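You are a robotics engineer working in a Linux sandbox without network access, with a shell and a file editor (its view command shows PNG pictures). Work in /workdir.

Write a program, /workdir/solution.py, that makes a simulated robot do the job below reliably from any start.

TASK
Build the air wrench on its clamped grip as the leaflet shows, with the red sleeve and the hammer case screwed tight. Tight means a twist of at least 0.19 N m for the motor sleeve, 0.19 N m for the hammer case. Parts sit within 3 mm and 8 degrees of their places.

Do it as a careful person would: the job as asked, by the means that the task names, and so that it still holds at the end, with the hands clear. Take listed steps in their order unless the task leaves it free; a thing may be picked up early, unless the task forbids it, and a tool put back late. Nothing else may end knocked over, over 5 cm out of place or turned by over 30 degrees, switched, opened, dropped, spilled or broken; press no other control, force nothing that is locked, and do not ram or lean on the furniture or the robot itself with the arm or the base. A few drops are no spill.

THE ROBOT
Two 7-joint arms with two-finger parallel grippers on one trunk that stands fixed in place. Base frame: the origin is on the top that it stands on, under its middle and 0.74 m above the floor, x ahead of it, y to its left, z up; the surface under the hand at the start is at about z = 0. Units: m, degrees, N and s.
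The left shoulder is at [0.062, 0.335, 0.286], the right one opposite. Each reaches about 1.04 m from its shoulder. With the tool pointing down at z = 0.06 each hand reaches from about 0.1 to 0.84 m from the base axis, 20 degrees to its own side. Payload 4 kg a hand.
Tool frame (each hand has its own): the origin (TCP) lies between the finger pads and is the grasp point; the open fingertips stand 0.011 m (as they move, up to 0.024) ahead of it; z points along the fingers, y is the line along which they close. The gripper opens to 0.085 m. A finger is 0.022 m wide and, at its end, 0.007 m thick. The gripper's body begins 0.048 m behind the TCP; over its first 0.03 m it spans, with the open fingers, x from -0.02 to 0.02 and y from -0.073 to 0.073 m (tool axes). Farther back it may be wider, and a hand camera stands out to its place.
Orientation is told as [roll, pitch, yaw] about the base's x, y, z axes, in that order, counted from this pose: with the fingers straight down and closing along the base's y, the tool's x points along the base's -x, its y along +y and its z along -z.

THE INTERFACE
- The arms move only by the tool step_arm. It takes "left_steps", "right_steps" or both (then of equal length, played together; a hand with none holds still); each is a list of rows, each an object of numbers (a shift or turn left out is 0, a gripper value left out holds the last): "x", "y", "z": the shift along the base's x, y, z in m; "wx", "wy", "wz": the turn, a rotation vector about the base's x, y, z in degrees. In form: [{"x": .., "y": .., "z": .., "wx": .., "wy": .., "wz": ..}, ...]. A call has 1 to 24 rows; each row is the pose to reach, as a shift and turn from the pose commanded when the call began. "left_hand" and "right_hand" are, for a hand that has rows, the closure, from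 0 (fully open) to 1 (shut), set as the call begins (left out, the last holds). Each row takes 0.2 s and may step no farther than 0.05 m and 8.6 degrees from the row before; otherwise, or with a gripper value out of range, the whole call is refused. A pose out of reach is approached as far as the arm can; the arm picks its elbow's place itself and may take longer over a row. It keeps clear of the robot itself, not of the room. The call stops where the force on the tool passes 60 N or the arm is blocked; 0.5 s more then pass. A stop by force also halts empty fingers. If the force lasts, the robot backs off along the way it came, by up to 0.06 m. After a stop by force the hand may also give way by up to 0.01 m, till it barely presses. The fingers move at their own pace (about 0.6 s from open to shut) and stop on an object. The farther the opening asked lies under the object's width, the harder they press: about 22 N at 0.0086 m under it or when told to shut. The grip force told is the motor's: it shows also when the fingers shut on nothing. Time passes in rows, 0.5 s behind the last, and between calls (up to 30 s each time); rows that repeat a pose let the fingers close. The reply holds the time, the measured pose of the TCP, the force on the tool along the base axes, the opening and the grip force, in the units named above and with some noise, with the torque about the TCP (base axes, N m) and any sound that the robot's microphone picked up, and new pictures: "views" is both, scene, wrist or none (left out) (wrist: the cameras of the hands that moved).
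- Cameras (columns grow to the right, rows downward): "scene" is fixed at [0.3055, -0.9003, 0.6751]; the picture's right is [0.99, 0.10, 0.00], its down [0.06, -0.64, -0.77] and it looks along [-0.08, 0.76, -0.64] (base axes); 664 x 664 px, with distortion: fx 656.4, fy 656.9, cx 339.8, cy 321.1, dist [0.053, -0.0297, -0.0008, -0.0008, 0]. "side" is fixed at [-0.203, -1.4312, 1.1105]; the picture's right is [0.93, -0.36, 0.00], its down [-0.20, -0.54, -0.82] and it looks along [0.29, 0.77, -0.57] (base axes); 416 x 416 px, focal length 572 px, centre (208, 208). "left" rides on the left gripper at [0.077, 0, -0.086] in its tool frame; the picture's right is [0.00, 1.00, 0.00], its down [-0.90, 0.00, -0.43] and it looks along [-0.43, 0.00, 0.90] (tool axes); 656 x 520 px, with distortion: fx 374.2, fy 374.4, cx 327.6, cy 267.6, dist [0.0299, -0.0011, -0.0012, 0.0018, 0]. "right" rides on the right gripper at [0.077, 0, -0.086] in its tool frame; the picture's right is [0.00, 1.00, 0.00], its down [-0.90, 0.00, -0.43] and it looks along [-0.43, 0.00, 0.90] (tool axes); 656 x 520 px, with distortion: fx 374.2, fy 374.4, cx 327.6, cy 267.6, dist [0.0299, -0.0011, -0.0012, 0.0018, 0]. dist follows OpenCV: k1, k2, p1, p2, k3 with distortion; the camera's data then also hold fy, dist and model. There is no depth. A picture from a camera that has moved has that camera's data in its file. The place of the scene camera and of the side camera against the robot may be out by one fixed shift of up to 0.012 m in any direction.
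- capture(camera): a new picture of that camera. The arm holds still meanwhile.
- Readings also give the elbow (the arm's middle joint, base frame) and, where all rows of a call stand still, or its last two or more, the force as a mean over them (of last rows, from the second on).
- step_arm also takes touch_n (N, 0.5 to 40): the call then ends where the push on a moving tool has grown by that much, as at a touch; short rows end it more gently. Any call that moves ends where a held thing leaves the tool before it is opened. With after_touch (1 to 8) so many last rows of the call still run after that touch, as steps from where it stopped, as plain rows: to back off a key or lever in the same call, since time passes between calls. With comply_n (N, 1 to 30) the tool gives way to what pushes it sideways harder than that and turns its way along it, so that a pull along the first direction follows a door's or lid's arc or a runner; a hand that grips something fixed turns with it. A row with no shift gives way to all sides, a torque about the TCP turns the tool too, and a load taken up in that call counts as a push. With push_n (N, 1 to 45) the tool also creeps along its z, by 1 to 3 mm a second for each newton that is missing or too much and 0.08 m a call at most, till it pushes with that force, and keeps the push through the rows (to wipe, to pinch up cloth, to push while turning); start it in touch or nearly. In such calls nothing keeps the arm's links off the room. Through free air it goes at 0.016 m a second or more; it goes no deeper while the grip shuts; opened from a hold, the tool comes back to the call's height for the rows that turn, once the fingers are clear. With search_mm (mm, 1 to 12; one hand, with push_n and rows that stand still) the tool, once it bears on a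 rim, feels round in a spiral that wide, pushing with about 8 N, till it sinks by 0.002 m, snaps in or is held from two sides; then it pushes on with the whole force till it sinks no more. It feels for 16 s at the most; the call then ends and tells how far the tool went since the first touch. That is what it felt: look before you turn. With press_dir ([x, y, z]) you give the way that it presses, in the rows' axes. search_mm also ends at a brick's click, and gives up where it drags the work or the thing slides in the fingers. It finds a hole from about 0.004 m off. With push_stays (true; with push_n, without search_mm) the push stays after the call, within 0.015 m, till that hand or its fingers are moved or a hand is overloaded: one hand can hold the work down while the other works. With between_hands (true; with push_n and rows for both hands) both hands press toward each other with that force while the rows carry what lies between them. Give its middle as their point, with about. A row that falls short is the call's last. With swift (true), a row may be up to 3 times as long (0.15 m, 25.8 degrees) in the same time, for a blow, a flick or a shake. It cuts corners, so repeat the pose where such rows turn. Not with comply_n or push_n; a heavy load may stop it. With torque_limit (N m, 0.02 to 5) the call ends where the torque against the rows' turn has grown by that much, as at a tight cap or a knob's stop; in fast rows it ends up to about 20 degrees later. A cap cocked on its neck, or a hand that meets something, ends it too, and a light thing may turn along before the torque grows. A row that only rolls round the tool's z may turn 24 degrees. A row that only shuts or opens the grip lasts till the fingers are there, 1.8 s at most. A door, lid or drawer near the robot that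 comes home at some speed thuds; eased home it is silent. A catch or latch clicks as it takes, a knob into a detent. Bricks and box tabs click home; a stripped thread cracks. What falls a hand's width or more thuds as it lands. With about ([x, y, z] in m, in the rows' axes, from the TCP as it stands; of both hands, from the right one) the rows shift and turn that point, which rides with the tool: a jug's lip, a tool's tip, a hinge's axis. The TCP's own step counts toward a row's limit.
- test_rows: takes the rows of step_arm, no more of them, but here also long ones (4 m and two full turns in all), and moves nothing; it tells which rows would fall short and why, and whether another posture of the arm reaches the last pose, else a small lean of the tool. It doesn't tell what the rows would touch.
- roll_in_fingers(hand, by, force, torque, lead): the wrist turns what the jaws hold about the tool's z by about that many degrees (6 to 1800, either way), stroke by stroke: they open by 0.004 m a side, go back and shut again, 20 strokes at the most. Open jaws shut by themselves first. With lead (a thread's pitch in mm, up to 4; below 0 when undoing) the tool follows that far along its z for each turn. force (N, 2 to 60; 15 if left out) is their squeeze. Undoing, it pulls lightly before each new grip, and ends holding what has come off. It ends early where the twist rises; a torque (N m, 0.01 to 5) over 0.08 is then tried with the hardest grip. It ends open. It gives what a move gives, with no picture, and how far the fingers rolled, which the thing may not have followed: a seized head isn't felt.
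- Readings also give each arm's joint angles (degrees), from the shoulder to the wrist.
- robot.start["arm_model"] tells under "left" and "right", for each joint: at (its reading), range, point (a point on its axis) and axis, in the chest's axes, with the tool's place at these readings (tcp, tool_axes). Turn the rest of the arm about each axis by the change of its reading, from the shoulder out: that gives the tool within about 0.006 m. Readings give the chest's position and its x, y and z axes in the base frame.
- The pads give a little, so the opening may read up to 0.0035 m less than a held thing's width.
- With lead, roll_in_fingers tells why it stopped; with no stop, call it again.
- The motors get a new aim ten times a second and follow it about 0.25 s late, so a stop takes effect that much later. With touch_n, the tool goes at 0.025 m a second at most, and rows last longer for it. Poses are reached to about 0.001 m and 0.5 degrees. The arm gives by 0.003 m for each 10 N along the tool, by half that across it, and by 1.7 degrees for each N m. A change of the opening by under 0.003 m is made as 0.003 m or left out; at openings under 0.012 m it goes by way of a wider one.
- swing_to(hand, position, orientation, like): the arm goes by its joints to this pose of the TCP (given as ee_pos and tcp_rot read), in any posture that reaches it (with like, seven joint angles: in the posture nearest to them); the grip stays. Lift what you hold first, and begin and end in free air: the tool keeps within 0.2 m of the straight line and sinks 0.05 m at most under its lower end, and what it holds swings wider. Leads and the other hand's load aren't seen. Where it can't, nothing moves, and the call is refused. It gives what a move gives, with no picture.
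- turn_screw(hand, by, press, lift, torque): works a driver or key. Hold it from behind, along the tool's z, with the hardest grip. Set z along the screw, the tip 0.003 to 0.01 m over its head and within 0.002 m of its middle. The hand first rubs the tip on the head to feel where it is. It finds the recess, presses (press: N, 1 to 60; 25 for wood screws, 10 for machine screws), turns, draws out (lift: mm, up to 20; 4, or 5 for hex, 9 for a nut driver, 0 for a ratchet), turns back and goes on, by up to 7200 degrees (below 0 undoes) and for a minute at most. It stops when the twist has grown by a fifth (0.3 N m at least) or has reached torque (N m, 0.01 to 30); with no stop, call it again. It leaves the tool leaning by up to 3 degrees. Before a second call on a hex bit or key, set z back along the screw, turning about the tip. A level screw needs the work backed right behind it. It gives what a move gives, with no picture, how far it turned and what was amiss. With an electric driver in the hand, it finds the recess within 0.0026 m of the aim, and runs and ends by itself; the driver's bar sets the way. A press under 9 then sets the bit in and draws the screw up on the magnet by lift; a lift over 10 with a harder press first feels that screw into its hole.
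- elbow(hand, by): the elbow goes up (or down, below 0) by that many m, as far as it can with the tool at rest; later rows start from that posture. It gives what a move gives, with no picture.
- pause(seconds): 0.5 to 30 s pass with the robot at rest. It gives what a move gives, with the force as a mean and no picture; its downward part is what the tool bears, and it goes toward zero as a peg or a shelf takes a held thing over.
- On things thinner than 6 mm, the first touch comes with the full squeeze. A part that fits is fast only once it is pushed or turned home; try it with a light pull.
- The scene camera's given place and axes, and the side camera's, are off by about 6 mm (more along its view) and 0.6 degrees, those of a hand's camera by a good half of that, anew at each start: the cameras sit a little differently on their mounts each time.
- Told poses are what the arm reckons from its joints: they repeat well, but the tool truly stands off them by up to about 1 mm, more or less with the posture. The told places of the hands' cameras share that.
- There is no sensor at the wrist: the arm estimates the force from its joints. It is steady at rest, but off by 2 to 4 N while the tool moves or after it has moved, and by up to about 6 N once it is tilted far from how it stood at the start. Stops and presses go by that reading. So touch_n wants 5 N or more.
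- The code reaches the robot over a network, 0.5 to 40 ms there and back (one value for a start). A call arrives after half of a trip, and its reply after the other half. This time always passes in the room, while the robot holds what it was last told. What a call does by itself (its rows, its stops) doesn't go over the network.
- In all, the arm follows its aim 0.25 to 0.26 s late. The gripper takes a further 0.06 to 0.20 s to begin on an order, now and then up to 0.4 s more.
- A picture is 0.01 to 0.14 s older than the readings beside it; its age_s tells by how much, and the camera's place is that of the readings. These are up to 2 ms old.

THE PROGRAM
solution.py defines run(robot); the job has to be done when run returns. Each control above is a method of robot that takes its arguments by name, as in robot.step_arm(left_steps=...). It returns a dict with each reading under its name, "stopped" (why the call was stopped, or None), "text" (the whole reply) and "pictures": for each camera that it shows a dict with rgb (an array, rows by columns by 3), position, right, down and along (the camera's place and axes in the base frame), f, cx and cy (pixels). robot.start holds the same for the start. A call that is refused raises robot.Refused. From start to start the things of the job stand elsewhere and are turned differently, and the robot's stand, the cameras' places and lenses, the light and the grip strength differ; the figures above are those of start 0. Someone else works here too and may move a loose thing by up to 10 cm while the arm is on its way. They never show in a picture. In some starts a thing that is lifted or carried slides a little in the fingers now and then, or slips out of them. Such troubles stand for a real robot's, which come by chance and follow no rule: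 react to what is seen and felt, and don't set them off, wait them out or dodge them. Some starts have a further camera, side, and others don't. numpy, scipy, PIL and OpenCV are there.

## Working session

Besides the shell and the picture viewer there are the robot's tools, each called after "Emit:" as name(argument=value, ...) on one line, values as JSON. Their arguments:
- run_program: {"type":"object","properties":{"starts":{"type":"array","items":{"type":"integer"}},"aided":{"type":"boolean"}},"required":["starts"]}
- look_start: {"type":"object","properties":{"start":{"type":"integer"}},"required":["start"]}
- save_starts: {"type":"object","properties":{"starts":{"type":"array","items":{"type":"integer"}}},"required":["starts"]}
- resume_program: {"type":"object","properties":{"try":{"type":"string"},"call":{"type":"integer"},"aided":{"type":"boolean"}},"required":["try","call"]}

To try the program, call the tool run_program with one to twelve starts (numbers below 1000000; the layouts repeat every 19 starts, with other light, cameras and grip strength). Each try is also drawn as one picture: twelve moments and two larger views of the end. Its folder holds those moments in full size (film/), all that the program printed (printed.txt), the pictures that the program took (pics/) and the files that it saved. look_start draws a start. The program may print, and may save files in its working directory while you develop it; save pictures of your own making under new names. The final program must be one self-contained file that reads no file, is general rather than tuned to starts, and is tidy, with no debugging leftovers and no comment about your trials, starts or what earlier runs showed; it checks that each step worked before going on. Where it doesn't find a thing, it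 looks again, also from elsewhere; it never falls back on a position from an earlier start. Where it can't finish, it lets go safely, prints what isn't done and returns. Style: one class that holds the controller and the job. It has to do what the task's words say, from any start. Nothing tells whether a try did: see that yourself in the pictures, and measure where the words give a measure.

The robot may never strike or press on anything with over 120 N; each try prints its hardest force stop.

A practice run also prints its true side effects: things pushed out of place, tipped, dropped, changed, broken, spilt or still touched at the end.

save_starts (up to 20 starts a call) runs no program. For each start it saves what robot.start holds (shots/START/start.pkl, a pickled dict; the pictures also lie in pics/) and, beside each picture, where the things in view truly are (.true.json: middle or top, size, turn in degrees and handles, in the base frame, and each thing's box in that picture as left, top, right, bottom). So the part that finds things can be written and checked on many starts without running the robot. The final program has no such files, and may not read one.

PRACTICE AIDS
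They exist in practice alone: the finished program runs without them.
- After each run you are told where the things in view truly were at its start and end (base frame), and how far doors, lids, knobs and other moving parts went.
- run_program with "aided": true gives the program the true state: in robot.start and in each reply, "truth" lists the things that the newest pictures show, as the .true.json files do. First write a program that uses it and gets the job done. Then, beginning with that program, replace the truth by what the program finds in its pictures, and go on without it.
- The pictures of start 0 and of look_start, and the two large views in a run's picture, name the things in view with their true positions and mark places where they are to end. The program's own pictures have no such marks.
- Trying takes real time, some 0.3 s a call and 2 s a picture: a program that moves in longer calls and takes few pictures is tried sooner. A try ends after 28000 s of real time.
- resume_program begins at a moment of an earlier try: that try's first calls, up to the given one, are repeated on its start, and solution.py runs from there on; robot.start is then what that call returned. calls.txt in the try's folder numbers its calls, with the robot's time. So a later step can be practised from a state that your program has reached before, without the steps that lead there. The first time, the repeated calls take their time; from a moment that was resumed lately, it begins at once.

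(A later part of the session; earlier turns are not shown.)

```bash
cd /workdir; sed -n 300,600p src/50_job.py
```

```text
        host, hand = step.host, self.held.hand
        body, T = (host.sort, self.grip[hand] @ host.seat) if host else (GRIP, self.grip[hand])
        screens = self.stack(hand, host)[not host:] + [(self.held.sort, self.pose(hand) @ self.held.T)]
        turns = step.rides and view.hand == hand
        spread = [0.001, 0.001, 0, 0, 0, 3 * turns] if view.hand == hand else [0.002, 0.002, 0.002, 0, 0, 0]
        found, match = self.fit(body, T, [view], spread, (4, 3, 2, 1.5, 1.5), screens=screens)
        self.log("  sight", match, (found[:3, 3] - T[:3, 3]) / MM, rotvec(found[:3, :3] @ T[:3, :3].T))  #D
        if match < 0.25:
            return np.zeros(3)
        for other in self.steps * turns:
            if other is host or other.rides and other.host is host:
                other.seat = spin(rotvec(found[:3, :3] @ T[:3, :3].T)[2]) @ other.seat
        return found[:3, 3] - T[:3, 3]

    def watch(self, step, offset):
        """The other hand's view of the held part from the side, if it can get one, in the holding hand's terms."""
        holder, hand = self.held.hand, other_than(self.held.hand)
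        tool = self.pose(holder)
        spot = apply(tool @ self.held.T, Z * self.held.sort.height / 3)
        tools, cost, obstacles = self.viewpoints(spot, (-55, -45, -35, 45, 55), 0.16)
        squint = 1 - abs(unit((tools @ self.mount[hand])[:, :3, 3] - spot) @ tool[:3, 1])
        apart = self.distance_to(holder, apply(tools, HAND_SKIN[::2])).min(1) > 0.104
        cost = self.strain(hand, tools, np.where(apart & (squint < 0.55), cost + 14 * squint, np.inf), obstacles, tool)
        self.log("  watch", cost.min(), squint[cost.argmin()])  #D
        if not np.isfinite(cost.min()):
            return []
        self.cross(hand, tools[cost.argmin()], 0.085 if self.width(hand) < 0.08 else None)
        view = self.look(hand)
        self.park(hand)
        view.tool = self.grip[holder] @ inv(self.grip[hand]) @ view.tool
        view.tool = shifted(view.tool, offset - self.sight(view, step))
        return [view]

    def line_up(self, step, doubtful):
        """Brings the held part over its place and measures both, in doubt from the side too; the seat's pose."""
        held, hand = self.held, self.held.hand
        obstacles = self.obstacles(self.heights(None, self.stack("left")[:1]) * self.off_axis())
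        for _ in range(3):
            cost, symmetry = self.best_seat(held, step, obstacles)
            if not np.isfinite(cost):
                break
            before, seat = held.T, self.grip[hand] @ step.seat @ symmetry
            self.travel(hand, shifted(seat, Z * (step.entry + 0.025 - step.seat[2, 3])) @ inv(held.T))
            views = [self.look(hand)]
            offset = self.sight(views[0], step)
            if doubtful or self.measure_held(views) < 0.17:
                held.T = before
                if self.measure_held(views + self.watch(step, offset)) < 0.1:
                    break
            if norm(rotvec(held.T[:3, :3] @ before[:3, :3].T)) < 8:
                return shifted(self.grip[hand] @ step.seat @ symmetry, offset)
        raise InterruptedError(f"the {held.sort.name} sits awry in the fingers")

    def feel(self, hand):
        """Presses down and feels round for the way in."""
        self.state = self.robot.step_arm(**{hand + "_steps": [{"z": 0.0}] * 3}, push_n=10, search_mm=2.5,
                                         press_dir=[0, 0, -1])
        self.aim[hand] = self.pose(hand)
        self.log("  search", self.level() / MM, self.state["stopped"], self.state["text"][-100:])  #D
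        self.check_hold()

    def feed(self, step, seat):
        """Lowers the held part into its place, feeling for the way where it meets an edge; whether it got there."""
        hand, slanting = self.held.hand, abs(self.held.T[2, 2]) < 0.9
        tool = shifted(seat, Z * (step.entry - step.seat[2, 3])) @ inv(self.held.T)
        self.move(hand, shifted(tool, Z * 0.006), 0.008)
        self.trim(hand, tool, 0.0003)
        for twist in (0, 0, 4, -8) if step.sort.period else (0, 0, 0):
            if twist:
                self.move(hand, shifted(turned(self.aim[hand], turn(Z, twist), seat[:3, 3]), Z * 0.002))
            self.nudge(hand, -Z * (self.level() - step.free + 0.004 * step.bears), stride=0.003, touch_n=8)
            self.log("  in", self.state["stopped"] is not None, self.level() / MM, "want", step.free / MM, (self.pose(hand)[:2, 3] - tool[:2, 3]) / MM, np.array(self.state[hand + "_ft_force"]))  #D
            if slanting and self.level() > step.entry - 0.008:
                break
            if self.level() > step.free + 0.0025:
                self.look(hand)  #D
                self.feel(hand)
            if self.level() < step.free + 0.0025:
                if not step.bears and self.level() < step.free - 0.001:
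                    self.nudge(hand, Z * (step.free - self.level()), stride=0.003)
                return True
        return False

    def roll(self, hand, by, lead, **options):
        """Turns what the jaws hold along its thread; the turns made, and whether the twist rose to what is asked."""
        self.state = self.robot.roll_in_fingers(hand=hand, by=by, force=15, lead=lead, **options)
        self.aim[hand] = self.pose(hand)
        self.log("  screw", self.pose(hand)[2, 3] / MM, self.state["stopped"], self.state["fingers rolled"], [v for k, v in self.state.items() if "sound" in k])  #D
        return abs(self.state["fingers rolled"]) / 360, "torque asked for" in (self.state["stopped"] or "")

    def comes_off(self, held, place):
        """Grips a part again at the place where it was let go, and tries it with a light pull."""
        self.move(held.hand, frame(place, self.aim[held.hand][:3, :3]), 0.003, touch_n=10)
        self.nudge(held.hand, 0, opening=0)
        self.held = held
        if not self.nudge(held.hand, Z * 0.015, stride=0.002, touch_n=12):
            return True
        self.move(held.hand, frame(place, self.aim[held.hand][:3, :3]), 0.003)
        self.let_go()
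        return False

    def screw(self, step):
        """Screws the held part down till the twist is well over what is asked, after all the turns of its thread.

        A part that comes tight too soon is undone. One that its thread doesn't take is the wrong way round.
        """
        held, hand, total = self.held, self.held.hand, 0
        place, sunk = self.aim[hand][:3, 3], self.level() < step.free - 0.0015
        self.held = None
        for call in range(5):
            turns, tight = self.roll(hand, 1800, step.lead, torque=TIGHT)
            total += turns
            if tight and total * step.lead * MM > 0.7 * (step.free - step.seat[2, 3]):
                return
            if tight:
                self.roll(hand, -360 * total - 90, -step.lead)
            if (tight or sunk or call) and self.comes_off(held, place):
                self.draw_out(step)
                if held.sort.reversible and not tight:
                    held.T, held.sure = end_for_end(held.sort, held.T), True
                raise InterruptedError(f"the thread doesn't take the {held.sort.name}")
        raise RuntimeError(f"the {held.sort.name} doesn't come tight")

    def draw_out(self, step):
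        self.nudge(self.held.hand, Z * (step.entry + 0.025 - self.level()), stride=0.005, touch_n=25)

    def top_of(self, step):
        return apply(self.grip["left"] @ step.seat, Z * step.sort.height)

    def colour_on_top(self, sort, T, views, screens):
        """The share of a part's top face that shows its colour, and not a dark hole."""
        way, radius = sort.ways[0], norm(sort.skin[:, :2], axis=1) / MM
        on_top = (sort.skin[:, 2] > sort.height - 1e-5) & (radius < way.ring[0]) & (radius > way.ring[1])
        top, shown, seen = apply(T, sort.skin[on_top]), 0, 5
        for view in views:
            lit = view.soft.max(2) > 0.4 * np.median(view.soft)
            coloured = self.material(view, [*way.material.split(), "wood"]) & lit
            clear, coloured = (sample(image, self.project(view, top)[None], cv2.INTER_NEAREST)[0]
                               * self.in_sight(view, top, screens) for image in (view.clear, coloured & view.clear))
            shown, seen = shown + coloured.sum(), seen + clear.sum()
        return shown / seen

    def proud(self, step, views, least):
        """How far a part stands over its seat in these views; None if they don't show it with this score."""
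        if not views:
            return None
        seat, screens = self.grip[views[0].hand] @ step.seat, self.stack(views[0].hand, step)
        rises = np.arange(-2, 32) * MM
        trials = [self.align(step.sort, shifted(seat, Z * rise), views, 0.0008, 0.0004, screens) for rise in rises]
        scores = np.array([score for _, score in trials])
        raised = scores.max() > max(scores[:5].max() + 0.05, 0.26)
        best = scores.argmax() if raised else scores[:5].argmax()
        colour = step.bears or self.colour_on_top(step.sort, trials[best][0], views, screens)
        self.log("  check", scores[:5].max(), rises[scores[:5].argmax()] / MM, "else", scores[6:].max(), rises[6 + scores[6:].argmax()] / MM, "colour", colour)  #D
        return rises[best] * raised if scores[best] > least and colour > 0.1 else None

    def back_off(self, hand):
        """Raises the hand over the work and opens it."""
        top = max(0.1, *(self.top_of(step)[2] for step in self.steps if step.done))
        self.nudge(hand, Z * max(0.02, top + 0.05 - self.aim[hand][2, 3]), stride=0.012)
        self.nudge(hand, 0, opening=max(0.05, self.width(hand)))

    def glance(self, hand):
        """Two views of the work from over it."""
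        first = self.look(hand)
        across = self.aim[hand][:3, 1] * [1, 1, 0]
        self.nudge(hand, across * math.copysign(0.045, across @ ([0.4, 0, 0] - self.aim[hand][:3, 3])), stride=0.025)
        return [first, self.look(hand)]

    def press(self, hand, step, rise, tool):
        """Presses a part home with the fingertips, from over the pose in which the tool let it go."""
        opening = max(0.0, step.sort.holds[0].width - 0.011)
        top = self.top_of(step)[2] + fingertip(opening)
        self.move(hand, frame([*tool[:2, 3], top + rise + 0.015], tool[:3, :3]), 0.01, opening)
        self.nudge(hand, -Z * (rise + 0.018), stride=0.002, touch_n=8)
        self.log("  PRESS", rise / MM, (self.pose(hand)[2, 3] - top) / MM)  #D
        self.back_off(hand)

    def confirm(self, hand, step, tool):
        """Sees that a part that was let go sits; one that stands proud is pressed home, or else is loose again.

        One that was felt to go in but can't be made out there counts as seated, unless it is seen to lie about.
        """
        rise = self.proud(step, self.glance(hand), 0.17)
        if rise and step.pitches == (0,):
            self.press(hand, step, rise, tool)
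            rise = self.proud(step, self.glance(hand), 0.17)
        if rise == 0:
            return
        views, known = self.look_around(self.top_of(step)), len(self.parts)
        rise = self.proud(step, views, 0.17)
        step.done = rise == 0
        if rise:
            self.parts.append(loose_part(step.sort, shifted(self.grip[hand] @ step.seat, Z * rise)))
        elif rise is None and views:
            self.find_parts(views, around(self.top_of(step), 0.19), tumbled=True)
            self.parts[known:] = [part for part in self.parts[known:] if part.sort is step.sort and part.score > 0.33]
        step.done = len(self.parts) == known
        if not step.done:
            raise InterruptedError(f"the {step.sort.name} doesn't sit in its place")

    def insert(self, step):
        """Builds the held part in, and sees that it sits."""
        hand = self.held.hand
        for attempt in range(3):
            if self.feed(step, self.line_up(step, attempt or step.pitches != (0,))):
                break
            self.draw_out(step)
        else:
            raise InterruptedError(f"the {step.sort.name} doesn't go in")
        if step.lead:
            self.screw(step)
        else:
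            self.let_go()
        step.done, tool = True, self.aim[hand]
        self.back_off(hand)
        if not step.lead:
            self.confirm(hand, step, tool)

    def carry_out(self, part, pick, step):
        self.log("PICK", part.sort.name, math.degrees(math.acos(np.clip(part.T[2, 2], -1, 1))), middle_of(part) / MM, pick.hand, pick.hold.width / MM, pick.grasp, pick.cost, pick.opening / MM, pick.target and middle_of(pick.target) / MM)  #D
        self.take(part, pick)
        if pick.target:
            self.set_down(pick.target)
        else:
            self.insert(step)

    def advance(self, step):
        """One pick towards a step, unless its part has dropped into its place; whether the step is done."""
        self.limit()  #D
        top = self.top_of(step)
        if not (step.done or step.lead or self.trail is None) and norm((self.trail - top)[:2]) < 0.012:
            if self.proud(step, self.look_around(top), 0.28) == 0:
                step.done, self.trail = True, None
        if not step.done:
            self.carry_out(*self.choose(step), step)
        return step.done

    def recover(self):
        """After a mishap: the hands go up, an empty one opening first, and what is still held is put down."""
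        for hand in HANDS:
            if hand not in self.parked:
                if not (self.held and self.held.hand == hand) and self.width(hand) < 0.08:
                    closure = max(0.0, 0.85 - self.width(hand) / 0.085)
                    self.state = self.robot.step_arm(**{hand + "_steps": [{"z": 0.0}], hand + "_hand": closure})
                if self.aim[hand][2, 3] < 0.26:
                    self.nudge(hand, Z * 0.04, stride=0.01)
        if self.held:
            self.put_away()

    def persist(self, action, attempts):
        """Repeats an action, recovering from each mishap, till it tells that it is done."""
        mishap = None
        for _ in range(attempts):
            try:
                if mishap:
                    self.recover()
                    mishap = None
                if action():
                    return
            except (InterruptedError, self.robot.Refused) as trouble:
                mishap = trouble
                self.log("MISHAP", mishap)  #D
                print("Trying again:", mishap)
        raise RuntimeError(str(mishap or "no attempt led anywhere"))

    def withdraw(self):
        for hand in sorted(HANDS, key=lambda hand: hand in self.parked):
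            self.park(hand)
        return True

    def build(self):
        try:
            self.persist(self.get_ready, 3)
            self.persist(self.make_room, 12)
            for step in self.steps:
                self.persist(lambda: self.advance(step), 24)
        except RuntimeError as reason:
            self.log("FAILED", reason)  #D
            print(f"Gave up: {reason}. Not built in:", ", ".join(step.sort.name for step in self.steps if not step.done))
        try:
            self.persist(lambda: self.put_away() if self.held else self.withdraw(), 4)
        except RuntimeError as reason:
            print("The hands are not clear:", reason)


def run(robot):
    Builder(robot).build()
```

```bash
cd /workdir; cat dev/lg.sh; for s in 3002 3003 3004 3005 3006 3007 3008 3009 3010 3011 3012 3013; do echo "== $s: $(tail -1 runs/016_start$s/log.txt | cut -d' ' -f1)"; grep -E "MISHAP|FAILED|LOST|UNCLEAR|PRESS|stock" runs/016_start$s/log.txt | cut -c1-130 | head -14; done
```

```text
#!/bin/bash
# usage: lg.sh run start [from] [to]
grep -E "^[0-9]+ " /workdir/runs/$1_start$2/log.txt | awk -v a=${3:-0} -v b=${4:-99999} '$1>=a && $1<=b' | grep -v -E "^\S+     (swing|trim${5:+|$5})" | sed -E 's/the force on the tool changed by as much as was asked.*got/TOUCH/; s/stopped in row [0-9]+ \([a-z]+ hand\): //; s/; the commanded pose is now the measured one//; s/ 0\.0\]/]/g; s/\[-?0\.0 -?0\.0\]//g' | cut -c1-200
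== 3002: 2175
38 stock []
89 stock []
333 LOST vane 0.00 [374.6 -44.5 131.7]
333 MISHAP the vane is not in the fingers
687 LOST cage 0.00 [296.3 -146.5 195.2]
687 MISHAP the cage is not in the fingers
896 MISHAP the pin is not where it was
966 MISHAP the pin is not where it was
1007 MISHAP the pin is not where it was
1143 LOST spring 0.00 [403.6 -151.3 155.1]
1143 MISHAP the spring is not in the fingers
1190 MISHAP the spring is not between the fingers
1241 MISHAP the spring is not between the fingers
1289 MISHAP the spring is not between the fingers
== 3003: 1497
36 stock ['pin']
88 stock ['pin']
681 MISHAP the pin is not where it was
706 MISHAP the pin can't be reached
755 MISHAP the pin is not where it was
796 MISHAP the pin is not where it was
830 MISHAP the pin is not between the fingers
870 MISHAP the pin is not where it was
909 MISHAP the pin is not where it was
952 MISHAP the pin is not between the fingers
990 MISHAP the pin is not where it was
1029 MISHAP the pin has moved
1041 MISHAP the pin is not where it was
1080 MISHAP the pin is not between the fingers
== 3004: 1212
37 stock []
90 stock []
586 MISHAP the thread doesn't take the sleeve
976 MISHAP the anvil sits awry in the fingers
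== 3005: 1008
36 stock []
88 stock []
== 3006: 1237
36 stock []
89 stock []
617 MISHAP the thread doesn't take the sleeve
== 3007: 1117
35 stock ['vane']
87 stock []
824 LOST anvil 0.00 [198.1 -243.6 159.2]
824 MISHAP the anvil is not in the fingers
888 MISHAP the anvil sits awry in the fingers
== 3008: 1060
36 stock []
88 stock []
288 LOST vane 0.00 [413.0 77.9 46.1]
288 MISHAP the vane is not in the fingers
== 3009: 1188
36 stock []
88 stock []
247 LOST vane 0.00 [368.5 193.1 46.9]
247 MISHAP the vane is not in the fingers
434 MISHAP the vane has moved
451 MISHAP the vane has moved
497 MISHAP the vane has moved
507 MISHAP the vane is not between the fingers
== 3010: 1068
35 stock []
87 stock []
197 MISHAP the cylinder is not where it was
== 3011: 1290
37 stock []
91 stock []
143 MISHAP the bearing is not where it was
704 MISHAP the thread doesn't take the sleeve
== 3012: 1369
35 stock []
88 stock []
586 MISHAP the thread doesn't take the sleeve
620 MISHAP the sleeve is not where it was
754 MISHAP the thread doesn't take the sleeve
838   UNCLEAR left [505.6 299.2 221.6] [343.0 18.3 294.0] 0.10
== 3013: 957
35 stock []
87 stock []
```

```bash
cd /workdir; dev/lg.sh 016 3002 850 1500 | head -150
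```

```text
851     look 89
851   sight 0.86 [0.2 0.2] [0.0 0.0 -0.4]
851   held 0.28 1
857   in False 136.24 want 136.00 [0.0 0.4] [0.4 -0.4 -0.8]
860     look 90
860     look 91
860   check 0.47 1.00 else 0.34 4.00 colour 0.90
860 PICK pin 0.00 [218.1 -381.0 14.0] left 8.00 [70.0 15.0] 4.94 21.00 [260.0 40.0 14.0]
866     look 92
866   seen pin 0.24 [0.1 -0.9] 
866   wider pin 0.24 [0.0 -0.9] 
866   wider pin 0.24 [0.1 -0.9] 
869   at [-0.4 -0.0 -0.6] False False
870   shut 7.90 [-0.0 -0.5 -0.9] [1.0 -0.2 -0.8]
879     look 93
879   held 0.14 1
879   SLID 0.38 [0.3 0.1 0.7] [-0.0 -23.5]
884   down True [0.1 0.1 -0.9] [-1.0 -0.7 -0.6]
886 PICK pin 0.00 [260.0 40.0 14.1] left 8.00 [140.0 0.0] 0.15 21.00 None
896     look 94
896   seen pin 0.09 [-4.0 -3.0] 
896   wider pin 0.06 [10.9 12.1] 
896   wider pin 0.09 [-4.0 -3.0] 
896 MISHAP the pin is not where it was
898 SEEK ['pin'] [260.0 40.0]
901     look 95
906     look 96
914     look 97
914   FOUND pin 0.30 0.8668084 [264.0 42.7 3.3] 90.00
914 PICK pin 90.00 [264.0 42.7 3.3] left 8.00 [90.0 45.0] 11.58 21.00 [320.0 0.0 14.0]
929     look 98
929   seen pin 0.33 [0.7 1.1] [0.0 0.0 -0.4]
929   wider pin 0.33 [0.7 1.1] [-0.0 0.0 -0.4]
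929   wider pin 0.33 [0.8 1.2] [0.0 0.0 -0.4]
934   at [0.0 -0.2 -0.6] True False
935   shut 7.90 [-0.5 0.2 -0.2] [2.1 -0.8 -1.0]
949     look 99
949   held 0.36 1
949   SLID 0.48 [-0.6 0.0 0.9] [0.0 15.4]
953   down True [0.4 -0.6 0.2] [0.5 -1.0 -0.6]
956 PICK pin 0.00 [320.0 -0.0 14.1] left 8.00 [190.0 0.0] 0.01 21.00 None
966     look 100
966   seen pin 0.11 [-4.2 -2.7] 
966   wider pin 0.12 [-4.2 -2.6] 
966   wider pin 0.06 [2.7 0.8] 
966 MISHAP the pin is not where it was
969 SEEK ['pin'] [320.0 -0.0]
972     look 101
976     look 102
984     look 103
984   FOUND pin 0.28 0.74414694 [267.3 -94.0 14.3] 14.35
984 PICK pin 14.35 [267.3 -94.0 14.3] right 8.00 [220.0 -30.0 8.0] 11.36 21.00 [260.0 40.0 14.0]
1007     look 104
1007   seen pin 0.09 [4.4 -0.4] [0.0 0.0 -0.4]
1007   wider pin 0.12 [-15.7 4.7] [0.0 0.0 18.8]
1007   wider pin 0.08 [-0.3 2.1] 
1007 MISHAP the pin is not where it was
1010 SEEK ['pin'] [267.3 -94.0]
1017     look 105
1022     look 106
1030     look 107
1030   FOUND pin 0.25 0.8263275 [307.0 -7.5 3.3] 90.00
1030 PICK pin 90.00 [307.0 -7.5 3.3] right 8.00 [90.0 55.0] 11.70 21.00 [320.0 80.0 14.0]
1047     look 108
1047   seen pin 0.31 [1.7 0.5] [-0.0 -0.0 1.5]
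1047   wider pin 0.32 [1.7 0.5] [-0.0 0.0 1.4]
1047   wider pin 0.31 [1.7 0.5] [-0.0 -0.0 1.5]
1052   at [-0.0 -0.2 -0.1] True False
1053   shut 7.90 [0.1 0.0 -0.1] [0.0 1.5 1.6]
1067     look 109
1067   held 0.26 1
1071   down True [0.2 -0.1 2.1] [-3.2 0.0 0.5]
1073 PICK pin 0.00 [320.0 80.0 14.0] right 8.00 [120.0 0.0] 0.02 21.00 None
1084     look 110
1084   seen pin 0.43 [-1.5 -0.8] 
1087   at [-0.2 -0.2 0.1] False False
1088   shut 7.90 [0.3 0.1 -0.1] [-0.1 0.1 1.5]
1094     look 111
1094   sight 0.67 [0.3 -0.1] [0.0 0.0 -0.5]
1094   held 0.21 1
1098   in False 135.07 want 136.00 [0.3 0.5] [-3.5 1.9 0.5]
1102     look 112
1102     look 113
1102   check 0.48 0.00 else 0.27 4.00 colour 0.93
1102 PICK bush 0.00 [342.4 -230.8 5.4] left 18.00 [120.0 0.0] 0.31 31.00 None
1112     look 114
1112   seen bush 0.48 [0.3 -0.9] 
1114   at [0.2 0.0 -0.7] False False
1116   shut 18.00 [-0.1 0.2 -0.5] [1.3 1.0 -1.0]
1121     look 115
1121   sight 0.82 [0.4 -0.0] 
1121   held 0.40 1
1125   in False 148.24 want 148.00 [-0.4 -0.5] [0.7 0.2 -0.5]
1129     look 116
1130     look 117
1130   check 0.44 -1.00 else 0.29 20.00 colour 0.84
1130 PICK spring 0.00 [475.4 -143.9 8.4] left 16.60 [150.0 0.0] 0.47 29.60 None
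1134     look 118
1134   seen spring 0.31 [-1.2 1.3] 
1134   wider spring 0.31 [-1.3 1.3] 
1134   wider spring 0.35 [-0.2 0.6] 
1138   at [-0.2 0.5 -0.2] False False
1139   shut 16.90 [0.3 0.3 -0.1] [0.6 1.4 -0.2]
1143 STOP left stopped (left hand): the held thing left the tool; the commanded pose is now the measured  [100.5 -25.4 -62.7] [403.4 -150.7 180.1] 
1143 LOST spring 0.00 [403.6 -151.3 155.1]
1143 MISHAP the spring is not in the fingers
1145 SEEK ['spring'] [403.6 -151.3]
1148     look 119
1153     look 120
1161     look 121
1161   FOUND spring 0.25 0.72239566 [469.8 -216.0 7.9] 82.89
1161 PICK spring 82.89 [469.8 -216.0 7.9] right 18.00 [0.0 -90.0 8.0] 11.27 31.00 [260.0 40.0 7.7]
1185     look 122
1185   seen spring 0.30 [-0.4 2.2] [0.0 0.0 -0.3]
1185   wider spring 0.30 [-0.4 2.2] [0.0 -0.0 -0.3]
1185   wider spring 0.30 [-0.5 2.3] [0.0 0.0 -0.3]
1189   at [0.8 0.3 -0.6] True False
1190   shut 9.70 [-0.2 0.4 1.2] [-3.9 1.5 10.0]
1190 MISHAP the spring is not between the fingers
1193 SEEK ['spring'] [469.4 -213.7]
1200     look 123
1205     look 124
1213     look 125
1213   FOUND spring 0.31 0.59828806 [469.3 -214.4 7.7] 90.00
1213 PICK spring 90.00 [469.3 -214.4 7.7] right 18.00 [0.0 -90.0 8.0] 9.52 31.00 [260.0 40.0 7.7]
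1236     look 126
1236   seen spring 0.31 [-0.9 0.3] [0.0 -0.0 -5.2]
1236   wider spring 0.31 [-0.9 0.3] [-0.0 -0.0 -4.9]
1236   wider spring 0.31 [-0.9 0.3] [0.0 -0.0 -5.2]
1240   at [0.5 -0.2 -1.4] True False
1241   shut 9.70 [-0.1 -0.5 1.9] [-2.9 1.8 11.1]
1241 MISHAP the spring is not between the fingers
1244 SEEK ['spring'] [468.2 -213.4]
1251     look 127
1256     look 128
1264     look 129
1264   FOUND spring 0.23 0.8369257 [468.8 -214.6 10.8] 14.69
1264 PICK spring 14.69 [468.8 -214.6 10.8] right 16.60 [190.0 0.0 8.0] 6.46 29.60 None
1286     look 130
1286   seen spring 0.23 [1.3 1.6] [0.0 -0.0 0.1]
1286   wider spring 0.23 [1.6 2.3] [0.0 -0.0 -16.9]
1286   wider spring 0.22 [1.3 1.7] [0.0 -0.0 0.1]
1288   at [-0.1 0.2 0.3] False False
1289   shut 0.00 [-0.2 0.2 0.2] [-0.4 2.2 1.2]
1289 MISHAP the spring is not between the fingers
1291 SEEK ['spring'] [470.2 -213.1]
1299     look 131
1303     look 132
1312     look 133
1312   FOUND spring 0.28 0.60370517 [411.7 -89.5 10.5] 66.82
```

```bash
cd /workdir/dev; cat rv.py; cat colstat.py | head -40; cat seektest.py; cat stock.py
```

```text
from dimfit import *
KN={k.name:k for k in KINDS}
def load(run,st,ns=None):
    out={}
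    with open(f'/workdir/runs/{run:03d}_start{st}/views.pkl','rb') as f:
        while True:
            try: d=pickle.load(f)
            except Exception: break
            if ns is None or d['n'] in ns: out[d['n']]=d
    return out
def view(d):
    b=mk(); b.mount=d['mount']; b.grip=d['grip']; b.bench=d['bench']; rgb=cv2.imdecode(d['jpg'],1)
    v=b.make_view(dict(rgb=rgb,f=d['focal'][0],fy=d['focal'][1],cx=d['centre'][0],cy=d['centre'][1],dist=d['dist']),d['hand'],d['tool'],d['width'],STAND); v.soft=rgb
    return b,v
def part(d,name,near=None):
    c=[p for p in d['parts'] if p[0]==name]; return min(c,key=lambda p:norm(p[2][:3,3]-d['tool'][:3,3]))
if __name__=='__main__':
    run,st=int(sys.argv[1]),int(sys.argv[2]); ns=list(map(int,sys.argv[3:])); D=load(run,st,ns)
    grid([view(D[n])[1].soft for n in ns],n=3 if len(ns)!=4 else 2,s=1 if len(ns)<5 else .8)
def seen_views(run,st,name,key='seen'):
    L=open(f'/workdir/runs/{run:03d}_start{st}/log.txt').read().split('\n'); ns=[int(L[k-1].split()[-1]) for k,l in enumerate(L) if f'  {key} {name}' in l]
    return list(load(run,st,ns).values())
def bake(d):
    b,v=view(d); v.tool0=v.tool; v.tool=v.tool@d['mount'][d['hand']]@inv(N0); return v
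from rv import *
import glob,json
def survey(run,st):
    D=load(run,st,range(1,16)); m=D[max(D)]
    out=[]
    for n in range(1,15):
        if n in D:
            d=dict(D[n]); d['mount']=m['mount']; out.append(view(d))
    return out,D
def truth_of(st):
    T={}
    for f in glob.glob(f'/workdir/shots/{st%19}/pics/*.true.json'):
        d=json.load(open(f)); things=d if isinstance(d,list) else d.get('things',d)
        for t in things: T[(t['name'],tuple(t['centre']))]=t
    return list(T.values())
RUNS=[(11,s) for s in(0,1,3,12,13,14,15,16,17,18)]+[(13,s) for s in(1009,1011,1012,1013,1014)]+[(10,8)]
if __name__=='__main__':
  for run,st in RUNS:
    V,D=survey(run,st); tr=truth_of(st)
    vanes=np.array(sorted([t['centre'] for t in tr if t['name']=='vane'],key=lambda c:c[1]))
    u=unit(vanes[-1]-vanes[0]); w=np.cross(Z,u); mid=(vanes[1:]+vanes[:-1])/2
    pts={'wood':np.vstack([mid+w*a+u*c for a in(-.009,.009) for c in(-.004,0,.004)])*[1,1,0]+Z*.016,
         'vane':np.vstack([vanes*[1,1,0]+w*a+Z*z for a in(-.002,0,.002) for z in (.028,.033,.038)])}
    for t in tr:
        a=np.linspace(0,6.28,20); c=np.array(t['centre'])
        if t['name']=='bronze end plate': pts['bronze']=c*[1,1,0]+np.c_[np.cos(a),np.sin(a),0*a]*.019+Z*.012
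        if t['name']=='alloy end plate': pts['alloy']=c*[1,1,0]+np.c_[np.cos(a),np.sin(a),0*a]*.019+Z*.012
    G=D[max(D)]['grip']['left']; pts['blue']=apply(G,np.array([[x,y,6] for x in range(40,80,8) for y in(-38,-33,33,38)])*MM)
    for h in HANDS:
        S={k:[] for k in pts}; B=[];L=[];F=[]
        for b,v in V[:8]:
            if v.hand!=h: continue
            level=np.log(v.soft.astype(np.float32)+4); colour=level[...,::2]-level[...,1:2]
            bench=np.median(colour[(b.labels(v)==0)&(v.clear>0)],0); B.append(bench); L.append(np.median(v.soft[...,1][(b.labels(v)==0)&(v.clear>0)]))
            F.append(np.median(np.vstack([sample(colour,b.project(v,apply(v.tool,p.light))[None])[0] for p in PADS]),0))
            for k,P in pts.items():
                uv=b.project(v,P)[None]; ok=sample(v.clear,uv,cv2.INTER_NEAREST)[0]>0
                if ok.any(): S[k].append(sample(colour,uv)[0][ok]-bench)
        print(st,h[0],'L%3d'%np.mean(L),'B',np.mean(B,0),'F',np.mean(F,0)-np.mean(B,0),*[f'{k} {np.median(np.vstack(S[k]),0)}' for k in('wood','vane','bronze','alloy','blue') if k in S and S[k]])
from stock import *
import re
def seeks(run,st):
    L=open(f'/workdir/runs/{run:03d}_start{st}/log.txt').read().split('\n')
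    for k,l in enumerate(L):
        m=re.match(r"(\d+) SEEK (\[.*?\]) \[(.*)\]",l)
        if m:
            ns=[]
            for x in L[k+1:k+14]:
                if ' look ' in x: ns.append(int(x.split()[-1]))
                elif not re.search('swing|DETOUR|UNCLEAR|REFUSED',x): break
            yield int(m[1]),eval(m[2]),np.array(m[3].split(),float)*MM,ns[:3]
def test(run,st,only=None,show=False):
    b,V,D=stock(run,st); S=[s for s in seeks(run,st) if s[3] and (not only or s[0] in only)]; D=load(run,st,sum((s[3] for s in S),[])); last=None
    for t,names,spot,ns in S:
        d=D[ns[-1]]; truth=[x for x in d['truth'] if norm(np.array(x['centre'][:2])-spot[:2])<.15 and x['name'] in NM]
        for s,(n,seat) in zip(b.steps,d['stack']+[(None,None)]*20): s.done=n is not None
        G=b.grip['left']; loose=[x for x in truth if norm(np.array(x['centre'][:2])-G[:2,3])>.02]
        odd=[x for x in loose if x['tilt']>3 and x['name'] not in('drive anvil','motor sleeve')]
        key=[(x['centre'],x['tilt']) for x in odd]
        if not odd or key==last: continue
        last=key
        b.parts=[loose_part(KN[n],T) for n,_,T in d['parts']]
        b.parts=[p for p in b.parts if norm(middle_of(p)-spot)>.15 or p.sort.name in('case','anvil','sleeve') or any(NM[x['name']]==p.sort.name and x not in odd and norm(middle_of(p)-x['centre'])<.006 for x in loose)]
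        known=list(b.parts); b.wanted=lambda:[k for k in KINDS for _ in range(sum(NM[x['name']]==k.name for x in loose if x in odd or not any(norm(middle_of(p)-x['centre'])<.006 for p in known))-sum(p.sort is k and not any(p is q for q in known) for p in b.parts))]
        W=[mview(b,D[n]) for n in ns]; t0=time.time(); b.find_parts(W,around(spot,.19),True); o=f'{st} t{t} n{ns[0]} {time.time()-t0:.0f}s'
        for x in odd:
            c=[p for p in b.parts[len(known):] if p.sort.name==NM[x['name']]]
            o+=f" | {NM[x['name']]} {np.array(x['centre'])*1e3} t{x['tilt']}".replace('. ',' ')
            if c:
                p=min(c,key=lambda p:norm(middle_of(p)-x['centre'])); o+=' -> %s t%.0f s%.2f m%.2f'%(np.round((middle_of(p)-x['centre'])*1e3),math.degrees(math.acos(min(1,abs(p.T[2,2])))),p.score,p.merit)
                if p.sort is VANE: o+=' r%.1f'%abs(p.T[2,0])
            else: o+=' -> NONE'
        print(o,flush=True)
if __name__=='__main__':
    for st in sys.argv[1:]: test(13,int(st))
from colstat import *
import time
NM={'sealed bearing':'bearing','bronze end plate':'bronze plate','alloy end plate':'alloy plate','vane rotor':'rotor','motor cylinder':'cylinder','hammer cage':'cage','cam bush':'bush','hammer pin':'pin','cam spring':'spring','drive anvil':'anvil','motor sleeve':'sleeve','vane':'vane'}
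M2=pickle.load(open('mounts2.pkl','rb'))
def builder(run,st,d=None):
    b=mk(); m=M2[run,st]; b.mount={h:m[h][0] for h in HANDS}; b.grip={h:frame(m[h][1][:3,3])@spin(bearing_of(m[h][1][:3,0])) for h in HANDS}
    b.bench=-.0006; b.parts=[]; b.steps=leaflet(); b.held=None; b.trail=None; b.phantoms=[]; b.traces={}; b.rest={}; b.parked=set(); b.log=lambda *w:None; b.state={'time':0}
    b.room=np.zeros(MAP_SHAPE,np.float32); b.wood=np.zeros(MAP_SHAPE,np.uint8); return b
def mview(b,d):
    d=dict(d); d['mount']=b.mount; return view(d)[1]
def stock(run,st):
    D=load(run,st,range(1,15)); b=builder(run,st); V=[mview(b,D[n]) for n in range(1,9)]; b.take_stock(V); return b,V,D
def alltruth(st,D):
    T={}
    for t in truth_of(st)+[t for n in range(1,9) for t in D[n].get('truth') or []]: T[t['name'],round(t['centre'][0],2),round(t['centre'][1],2)]=t
    return list(T.values())
if __name__=='__main__':
  R=[r for r in M2 if r not in((10,0),(10,1))]
  if len(sys.argv)>1: R=[r for r in R if str(r[1]) in sys.argv[1:]]
  for run,st in R:
    t0=time.time(); b,V,D=stock(run,st); truth=alltruth(st,D)
    o='%d %d %.0fs miss %s'%(run,st,time.time()-t0,[k.name for k in b.wanted()])
    for p in b.parts:
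        m=middle_of(p); c=[t for t in truth if NM.get(t['name'])==p.sort.name]
        if not c: 
            if p.score<.3: o+=' %s?%d'%(p.sort.name[:4],p.score*100)
            continue
        t=min(c,key=lambda t:norm(m[:2]-t['centre'][:2])); d=norm(m[:2]-t['centre'][:2])
        yaw=wrap(bearing_of(p.T[:3,0])-t['yaw'],180) if p.sort is VANE else 0
        if d>.003 or abs(yaw)>12 or p.score<.24: o+=' | %s %d/%d d%.0f y%.0f'%(p.sort.name[:4],p.score*100,p.merit*100,d*1e3,yaw)
    print(o)
```

```bash
cd /workdir/dev; python3 rv.py 16 3002 93 99 109 119 120 122; ./lg.sh 016 3002 1312 2200 | grep -v "    look" | head -120
```

```text
1312   FOUND spring 0.28 0.60370517 [411.7 -89.5 10.5] 66.82
1312 MISHAP the spring can't be reached
1324 SEEK ['spring'] [411.7 -89.5]
1342   FOUND spring 0.25 0.7872811 [468.5 -209.2 7.7] 90.00
1342 PICK spring 90.00 [468.5 -209.2 7.7] right 18.00 [180.0 90.0 8.0] 8.00 31.00 [260.0 40.0 7.7]
1364   seen spring 0.30 [-0.3 -4.2] [0.0 -0.0 0.5]
1364   wider spring 0.29 [-0.2 -4.4] [0.0 0.0 1.2]
1364   wider spring 0.30 [-0.3 -4.2] [0.0 -0.0 0.5]
1368   at [0.1 -0.2 -1.4] True False
1369   shut 18.00 [0.0 -0.5 -0.5] [-2.3 1.9 4.5]
1371 LOST spring 9.40 [468.7 -213.0 11.6]
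1371 MISHAP the spring is not in the fingers
1373 SEEK ['spring'] [468.7 -213.0]
1393   FOUND spring 0.22 0.8384147 [468.5 -214.2 9.8] 12.45
1393 PICK spring 12.45 [468.5 -214.2 9.8] right 16.60 [200.0 0.0 8.0] 5.98 29.60 None
1415   seen spring 0.16 [0.5 2.8] [0.0 0.0 9.0]
1415   wider spring 0.21 [0.1 6.7] [-0.0 -0.0 -10.0]
1415   wider spring 0.17 [1.2 -1.1] 
1415 MISHAP the spring is not where it was
1417 SEEK ['spring'] [468.5 -214.2]
1436   FOUND spring 0.24 0.8332963 [469.4 -216.2 8.3] 9.71
1436 PICK spring 9.71 [469.4 -216.2 8.3] right 16.60 [350.0 0.0 -8.0] 8.53 29.60 None
1452   seen spring 0.15 [0.8 -2.1] [-0.0 0.0 -9.4]
1452   wider spring 0.14 [0.1 2.3] [0.0 0.0 -0.2]
1452   wider spring 0.15 [0.5 -0.5] 
1452 MISHAP the spring is not where it was
1454 SEEK ['spring'] [469.4 -216.2]
1474   FOUND spring 0.30 0.4423099 [469.2 -215.7 8.4] 0.00
1474 PICK spring 0.00 [469.2 -215.7 8.4] right 16.60 [280.0 0.0 8.0] 3.52 29.60 None
1495   seen spring 0.19 [-0.3 0.8] 
1495   wider spring 0.19 [-1.3 5.3] 
1495   wider spring 0.19 [-0.3 0.8] 
1495 MISHAP the spring is not where it was
1498 SEEK ['spring'] [469.2 -215.7]
1516   FOUND spring 0.23 0.5988339 [418.8 -90.3 14.7] 90.00
1516 MISHAP the spring can't be reached
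1530 SEEK ['spring'] [418.8 -90.3]
1547   FOUND spring 0.27 0.77622616 [469.0 -208.8 7.7] 90.00
1547 PICK spring 90.00 [469.0 -208.8 7.7] right 18.00 [180.0 90.0 8.0] 7.99 31.00 [260.0 40.0 7.7]
1569   seen spring 0.35 [-0.1 -5.2] [0.0 -0.0 5.1]
1569   wider spring 0.35 [-0.1 -5.1] [-0.0 -0.0 4.8]
1569   wider spring 0.35 [-0.1 -5.2] [0.0 -0.0 5.1]
1574   at [0.3 0.3 -1.6] True False
1575   shut 9.70 [-0.4 0.2 1.8] [-4.0 2.1 10.8]
1575 MISHAP the spring is not between the fingers
1577 SEEK ['spring'] [468.8 -213.2]
1597   FOUND spring 0.23 0.7530444 [470.0 -215.3 11.0] 22.65
1597 PICK spring 22.65 [470.0 -215.3 11.0] right 16.60 [190.0 0.0 8.0] 8.37 29.60 None
1618   seen spring 0.21 [2.4 3.0] [0.0 -0.0 -9.6]
1618   wider spring 0.22 [2.5 2.0] [-0.0 -0.0 -16.1]
1618   wider spring 0.22 [2.3 3.3] [0.0 -0.0 -9.6]
1620   at [-0.2 0.0 -0.5] False False
1621   shut 0.00 [0.1 -0.1 -0.5] [-0.7 -0.1 -0.5]
1621 MISHAP the spring is not between the fingers
1624 SEEK ['spring'] [472.4 -212.9]
1644   FOUND spring 0.25 0.5974094 [412.4 -88.8 10.4] 65.39
1644 MISHAP the spring can't be reached
1656 SEEK ['spring'] [412.4 -88.8]
1674 SEEK ['spring'] [480.0 -90.0]
1702   FOUND spring 0.24 0.74088883 [470.3 -215.6 7.7] 90.00
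1702 PICK spring 90.00 [470.3 -215.6 7.7] right 16.60 [90.0 90.0 8.0] 10.13 29.60 [260.0 40.0 7.7]
1718   seen spring 0.22 [-0.8 0.3] [0.0 0.0 -0.2]
1718   wider spring 0.22 [-0.9 0.3] [0.0 0.0 -0.2]
1718   wider spring 0.22 [-0.9 0.3] [0.0 0.0 -0.2]
1720   at [0.1 0.2 -0.4] False False
1721   shut 9.40 [-0.3 0.2 -0.2] [-1.5 1.3 0.3]
1721 MISHAP the spring is not between the fingers
1724 SEEK ['spring'] [469.4 -215.3]
1743   FOUND spring 0.24 0.5984377 [412.4 -88.0 10.8] 64.56
1743 MISHAP the spring can't be reached
1756 SEEK ['spring'] [412.4 -88.0]
1774   FOUND spring 0.23 0.76508534 [421.9 18.3 7.7] 90.00
1774 PICK spring 90.00 [421.9 18.3 7.7] right 18.00 [180.0 90.0 -8.0] 9.44 31.00 [260.0 40.0 7.7]
1795   seen spring 0.21 [-1.1 -2.7] [-0.0 0.0 -7.5]
1795   wider spring 0.21 [-1.1 -2.8] [-0.0 0.0 -6.9]
1795   wider spring 0.21 [-1.1 -2.7] [-0.0 0.0 -7.5]
1800   at [0.4 0.1 -1.4] True False
1801   shut 9.70 [-0.6 -1.6 2.2] [-0.2 0.4 5.9]
1801 MISHAP the spring is not between the fingers
1804 SEEK ['spring'] [420.9 14.4]
1822   FOUND spring 0.28 0.74915004 [423.6 17.5 7.7] 90.00
1822 PICK spring 90.00 [423.6 17.5 7.7] right 16.60 [270.0 -50.0 -8.0] 13.41 29.60 [260.0 40.0 8.4]
1840   seen spring 0.26 [-1.6 1.5] 
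1840   wider spring 0.28 [-1.6 1.5] [0.0 0.0 -0.2]
1840   wider spring 0.27 [-1.6 1.5] 
1844   at [0.1 0.2 -0.3] True False
1846   shut 0.00 [1.1 0.3 0.4] [-4.6 -1.6 6.4]
1846 MISHAP the spring is not between the fingers
1848 SEEK ['spring'] [422.0 19.0]
1871   FOUND spring 0.27 0.7473754 [423.1 18.6 7.7] 90.00
1871 PICK spring 90.00 [423.1 18.6 7.7] right 16.60 [270.0 -50.0 -8.0] 13.41 29.60 [260.0 40.0 8.4]
1889   seen spring 0.31 [-1.1 0.8] [-0.0 0.0 -0.3]
1889   wider spring 0.32 [-1.0 0.8] [-0.0 0.0 -0.5]
1889   wider spring 0.31 [-1.1 0.8] [-0.0 0.0 -0.3]
1895   at [0.6 -0.5 -0.5] True False
1897   shut 0.00 [1.5 -0.7 0.5] [-3.6 -2.1 6.8]
1897 MISHAP the spring is not between the fingers
1900 SEEK ['spring'] [422.0 19.4]
1922   FOUND spring 0.26 0.7113406 [424.5 18.8 11.1] 76.78
1922 PICK spring 76.78 [424.5 18.8 11.1] right 18.00 [0.0 -90.0 -8.0] 10.68 31.00 [260.0 40.0 7.7]
1938   seen spring 0.22 [0.1 -3.7] [-0.0 -0.0 -7.8]
1938   wider spring 0.21 [-12.1 12.9] [-0.0 -0.0 -7.7]
1938   wider spring 0.23 [0.1 -3.7] [-0.0 -0.0 -7.8]
1942   at [-0.7 0.2 -2.6] True False
1943   shut 0.00 [-0.4 -1.7 0.2] [1.8 1.5 5.8]
1943 MISHAP the spring is not between the fingers
1946 SEEK ['spring'] [424.4 16.3]
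1964   FOUND spring 0.27 0.71656865 [424.4 18.0 10.1] 76.34
1964 PICK spring 76.34 [424.4 18.0 10.1] right 18.00 [0.0 -90.0 -8.0] 10.74 31.00 [260.0 40.0 7.7]
1980   seen spring 0.20 [0.1 -2.1] [0.0 0.0 -0.6]
1980   wider spring 0.22 [-12.4 14.2] [-0.0 0.0 -0.9]
1980   wider spring 0.20 [0.1 -2.1] [0.0 0.0 -0.6]
1984   at [-0.5 0.3 -2.0] True False
1985   shut 0.00 [-0.4 -1.5 0.8] [3.6 -0.7 7.7]
1985 MISHAP the spring is not between the fingers
1988 SEEK ['spring'] [424.5 16.0]
2006   FOUND spring 0.22 0.6013899 [422.4 18.9 8.4] 0.00
2006 PICK spring 0.00 [422.4 18.9 8.4] right 16.60 [260.0 0.0 -8.0] 1.86 29.60 None
2022   seen spring 0.15 [0.4 0.8] 
2022   wider spring 0.14 [0.4 0.5] 
```

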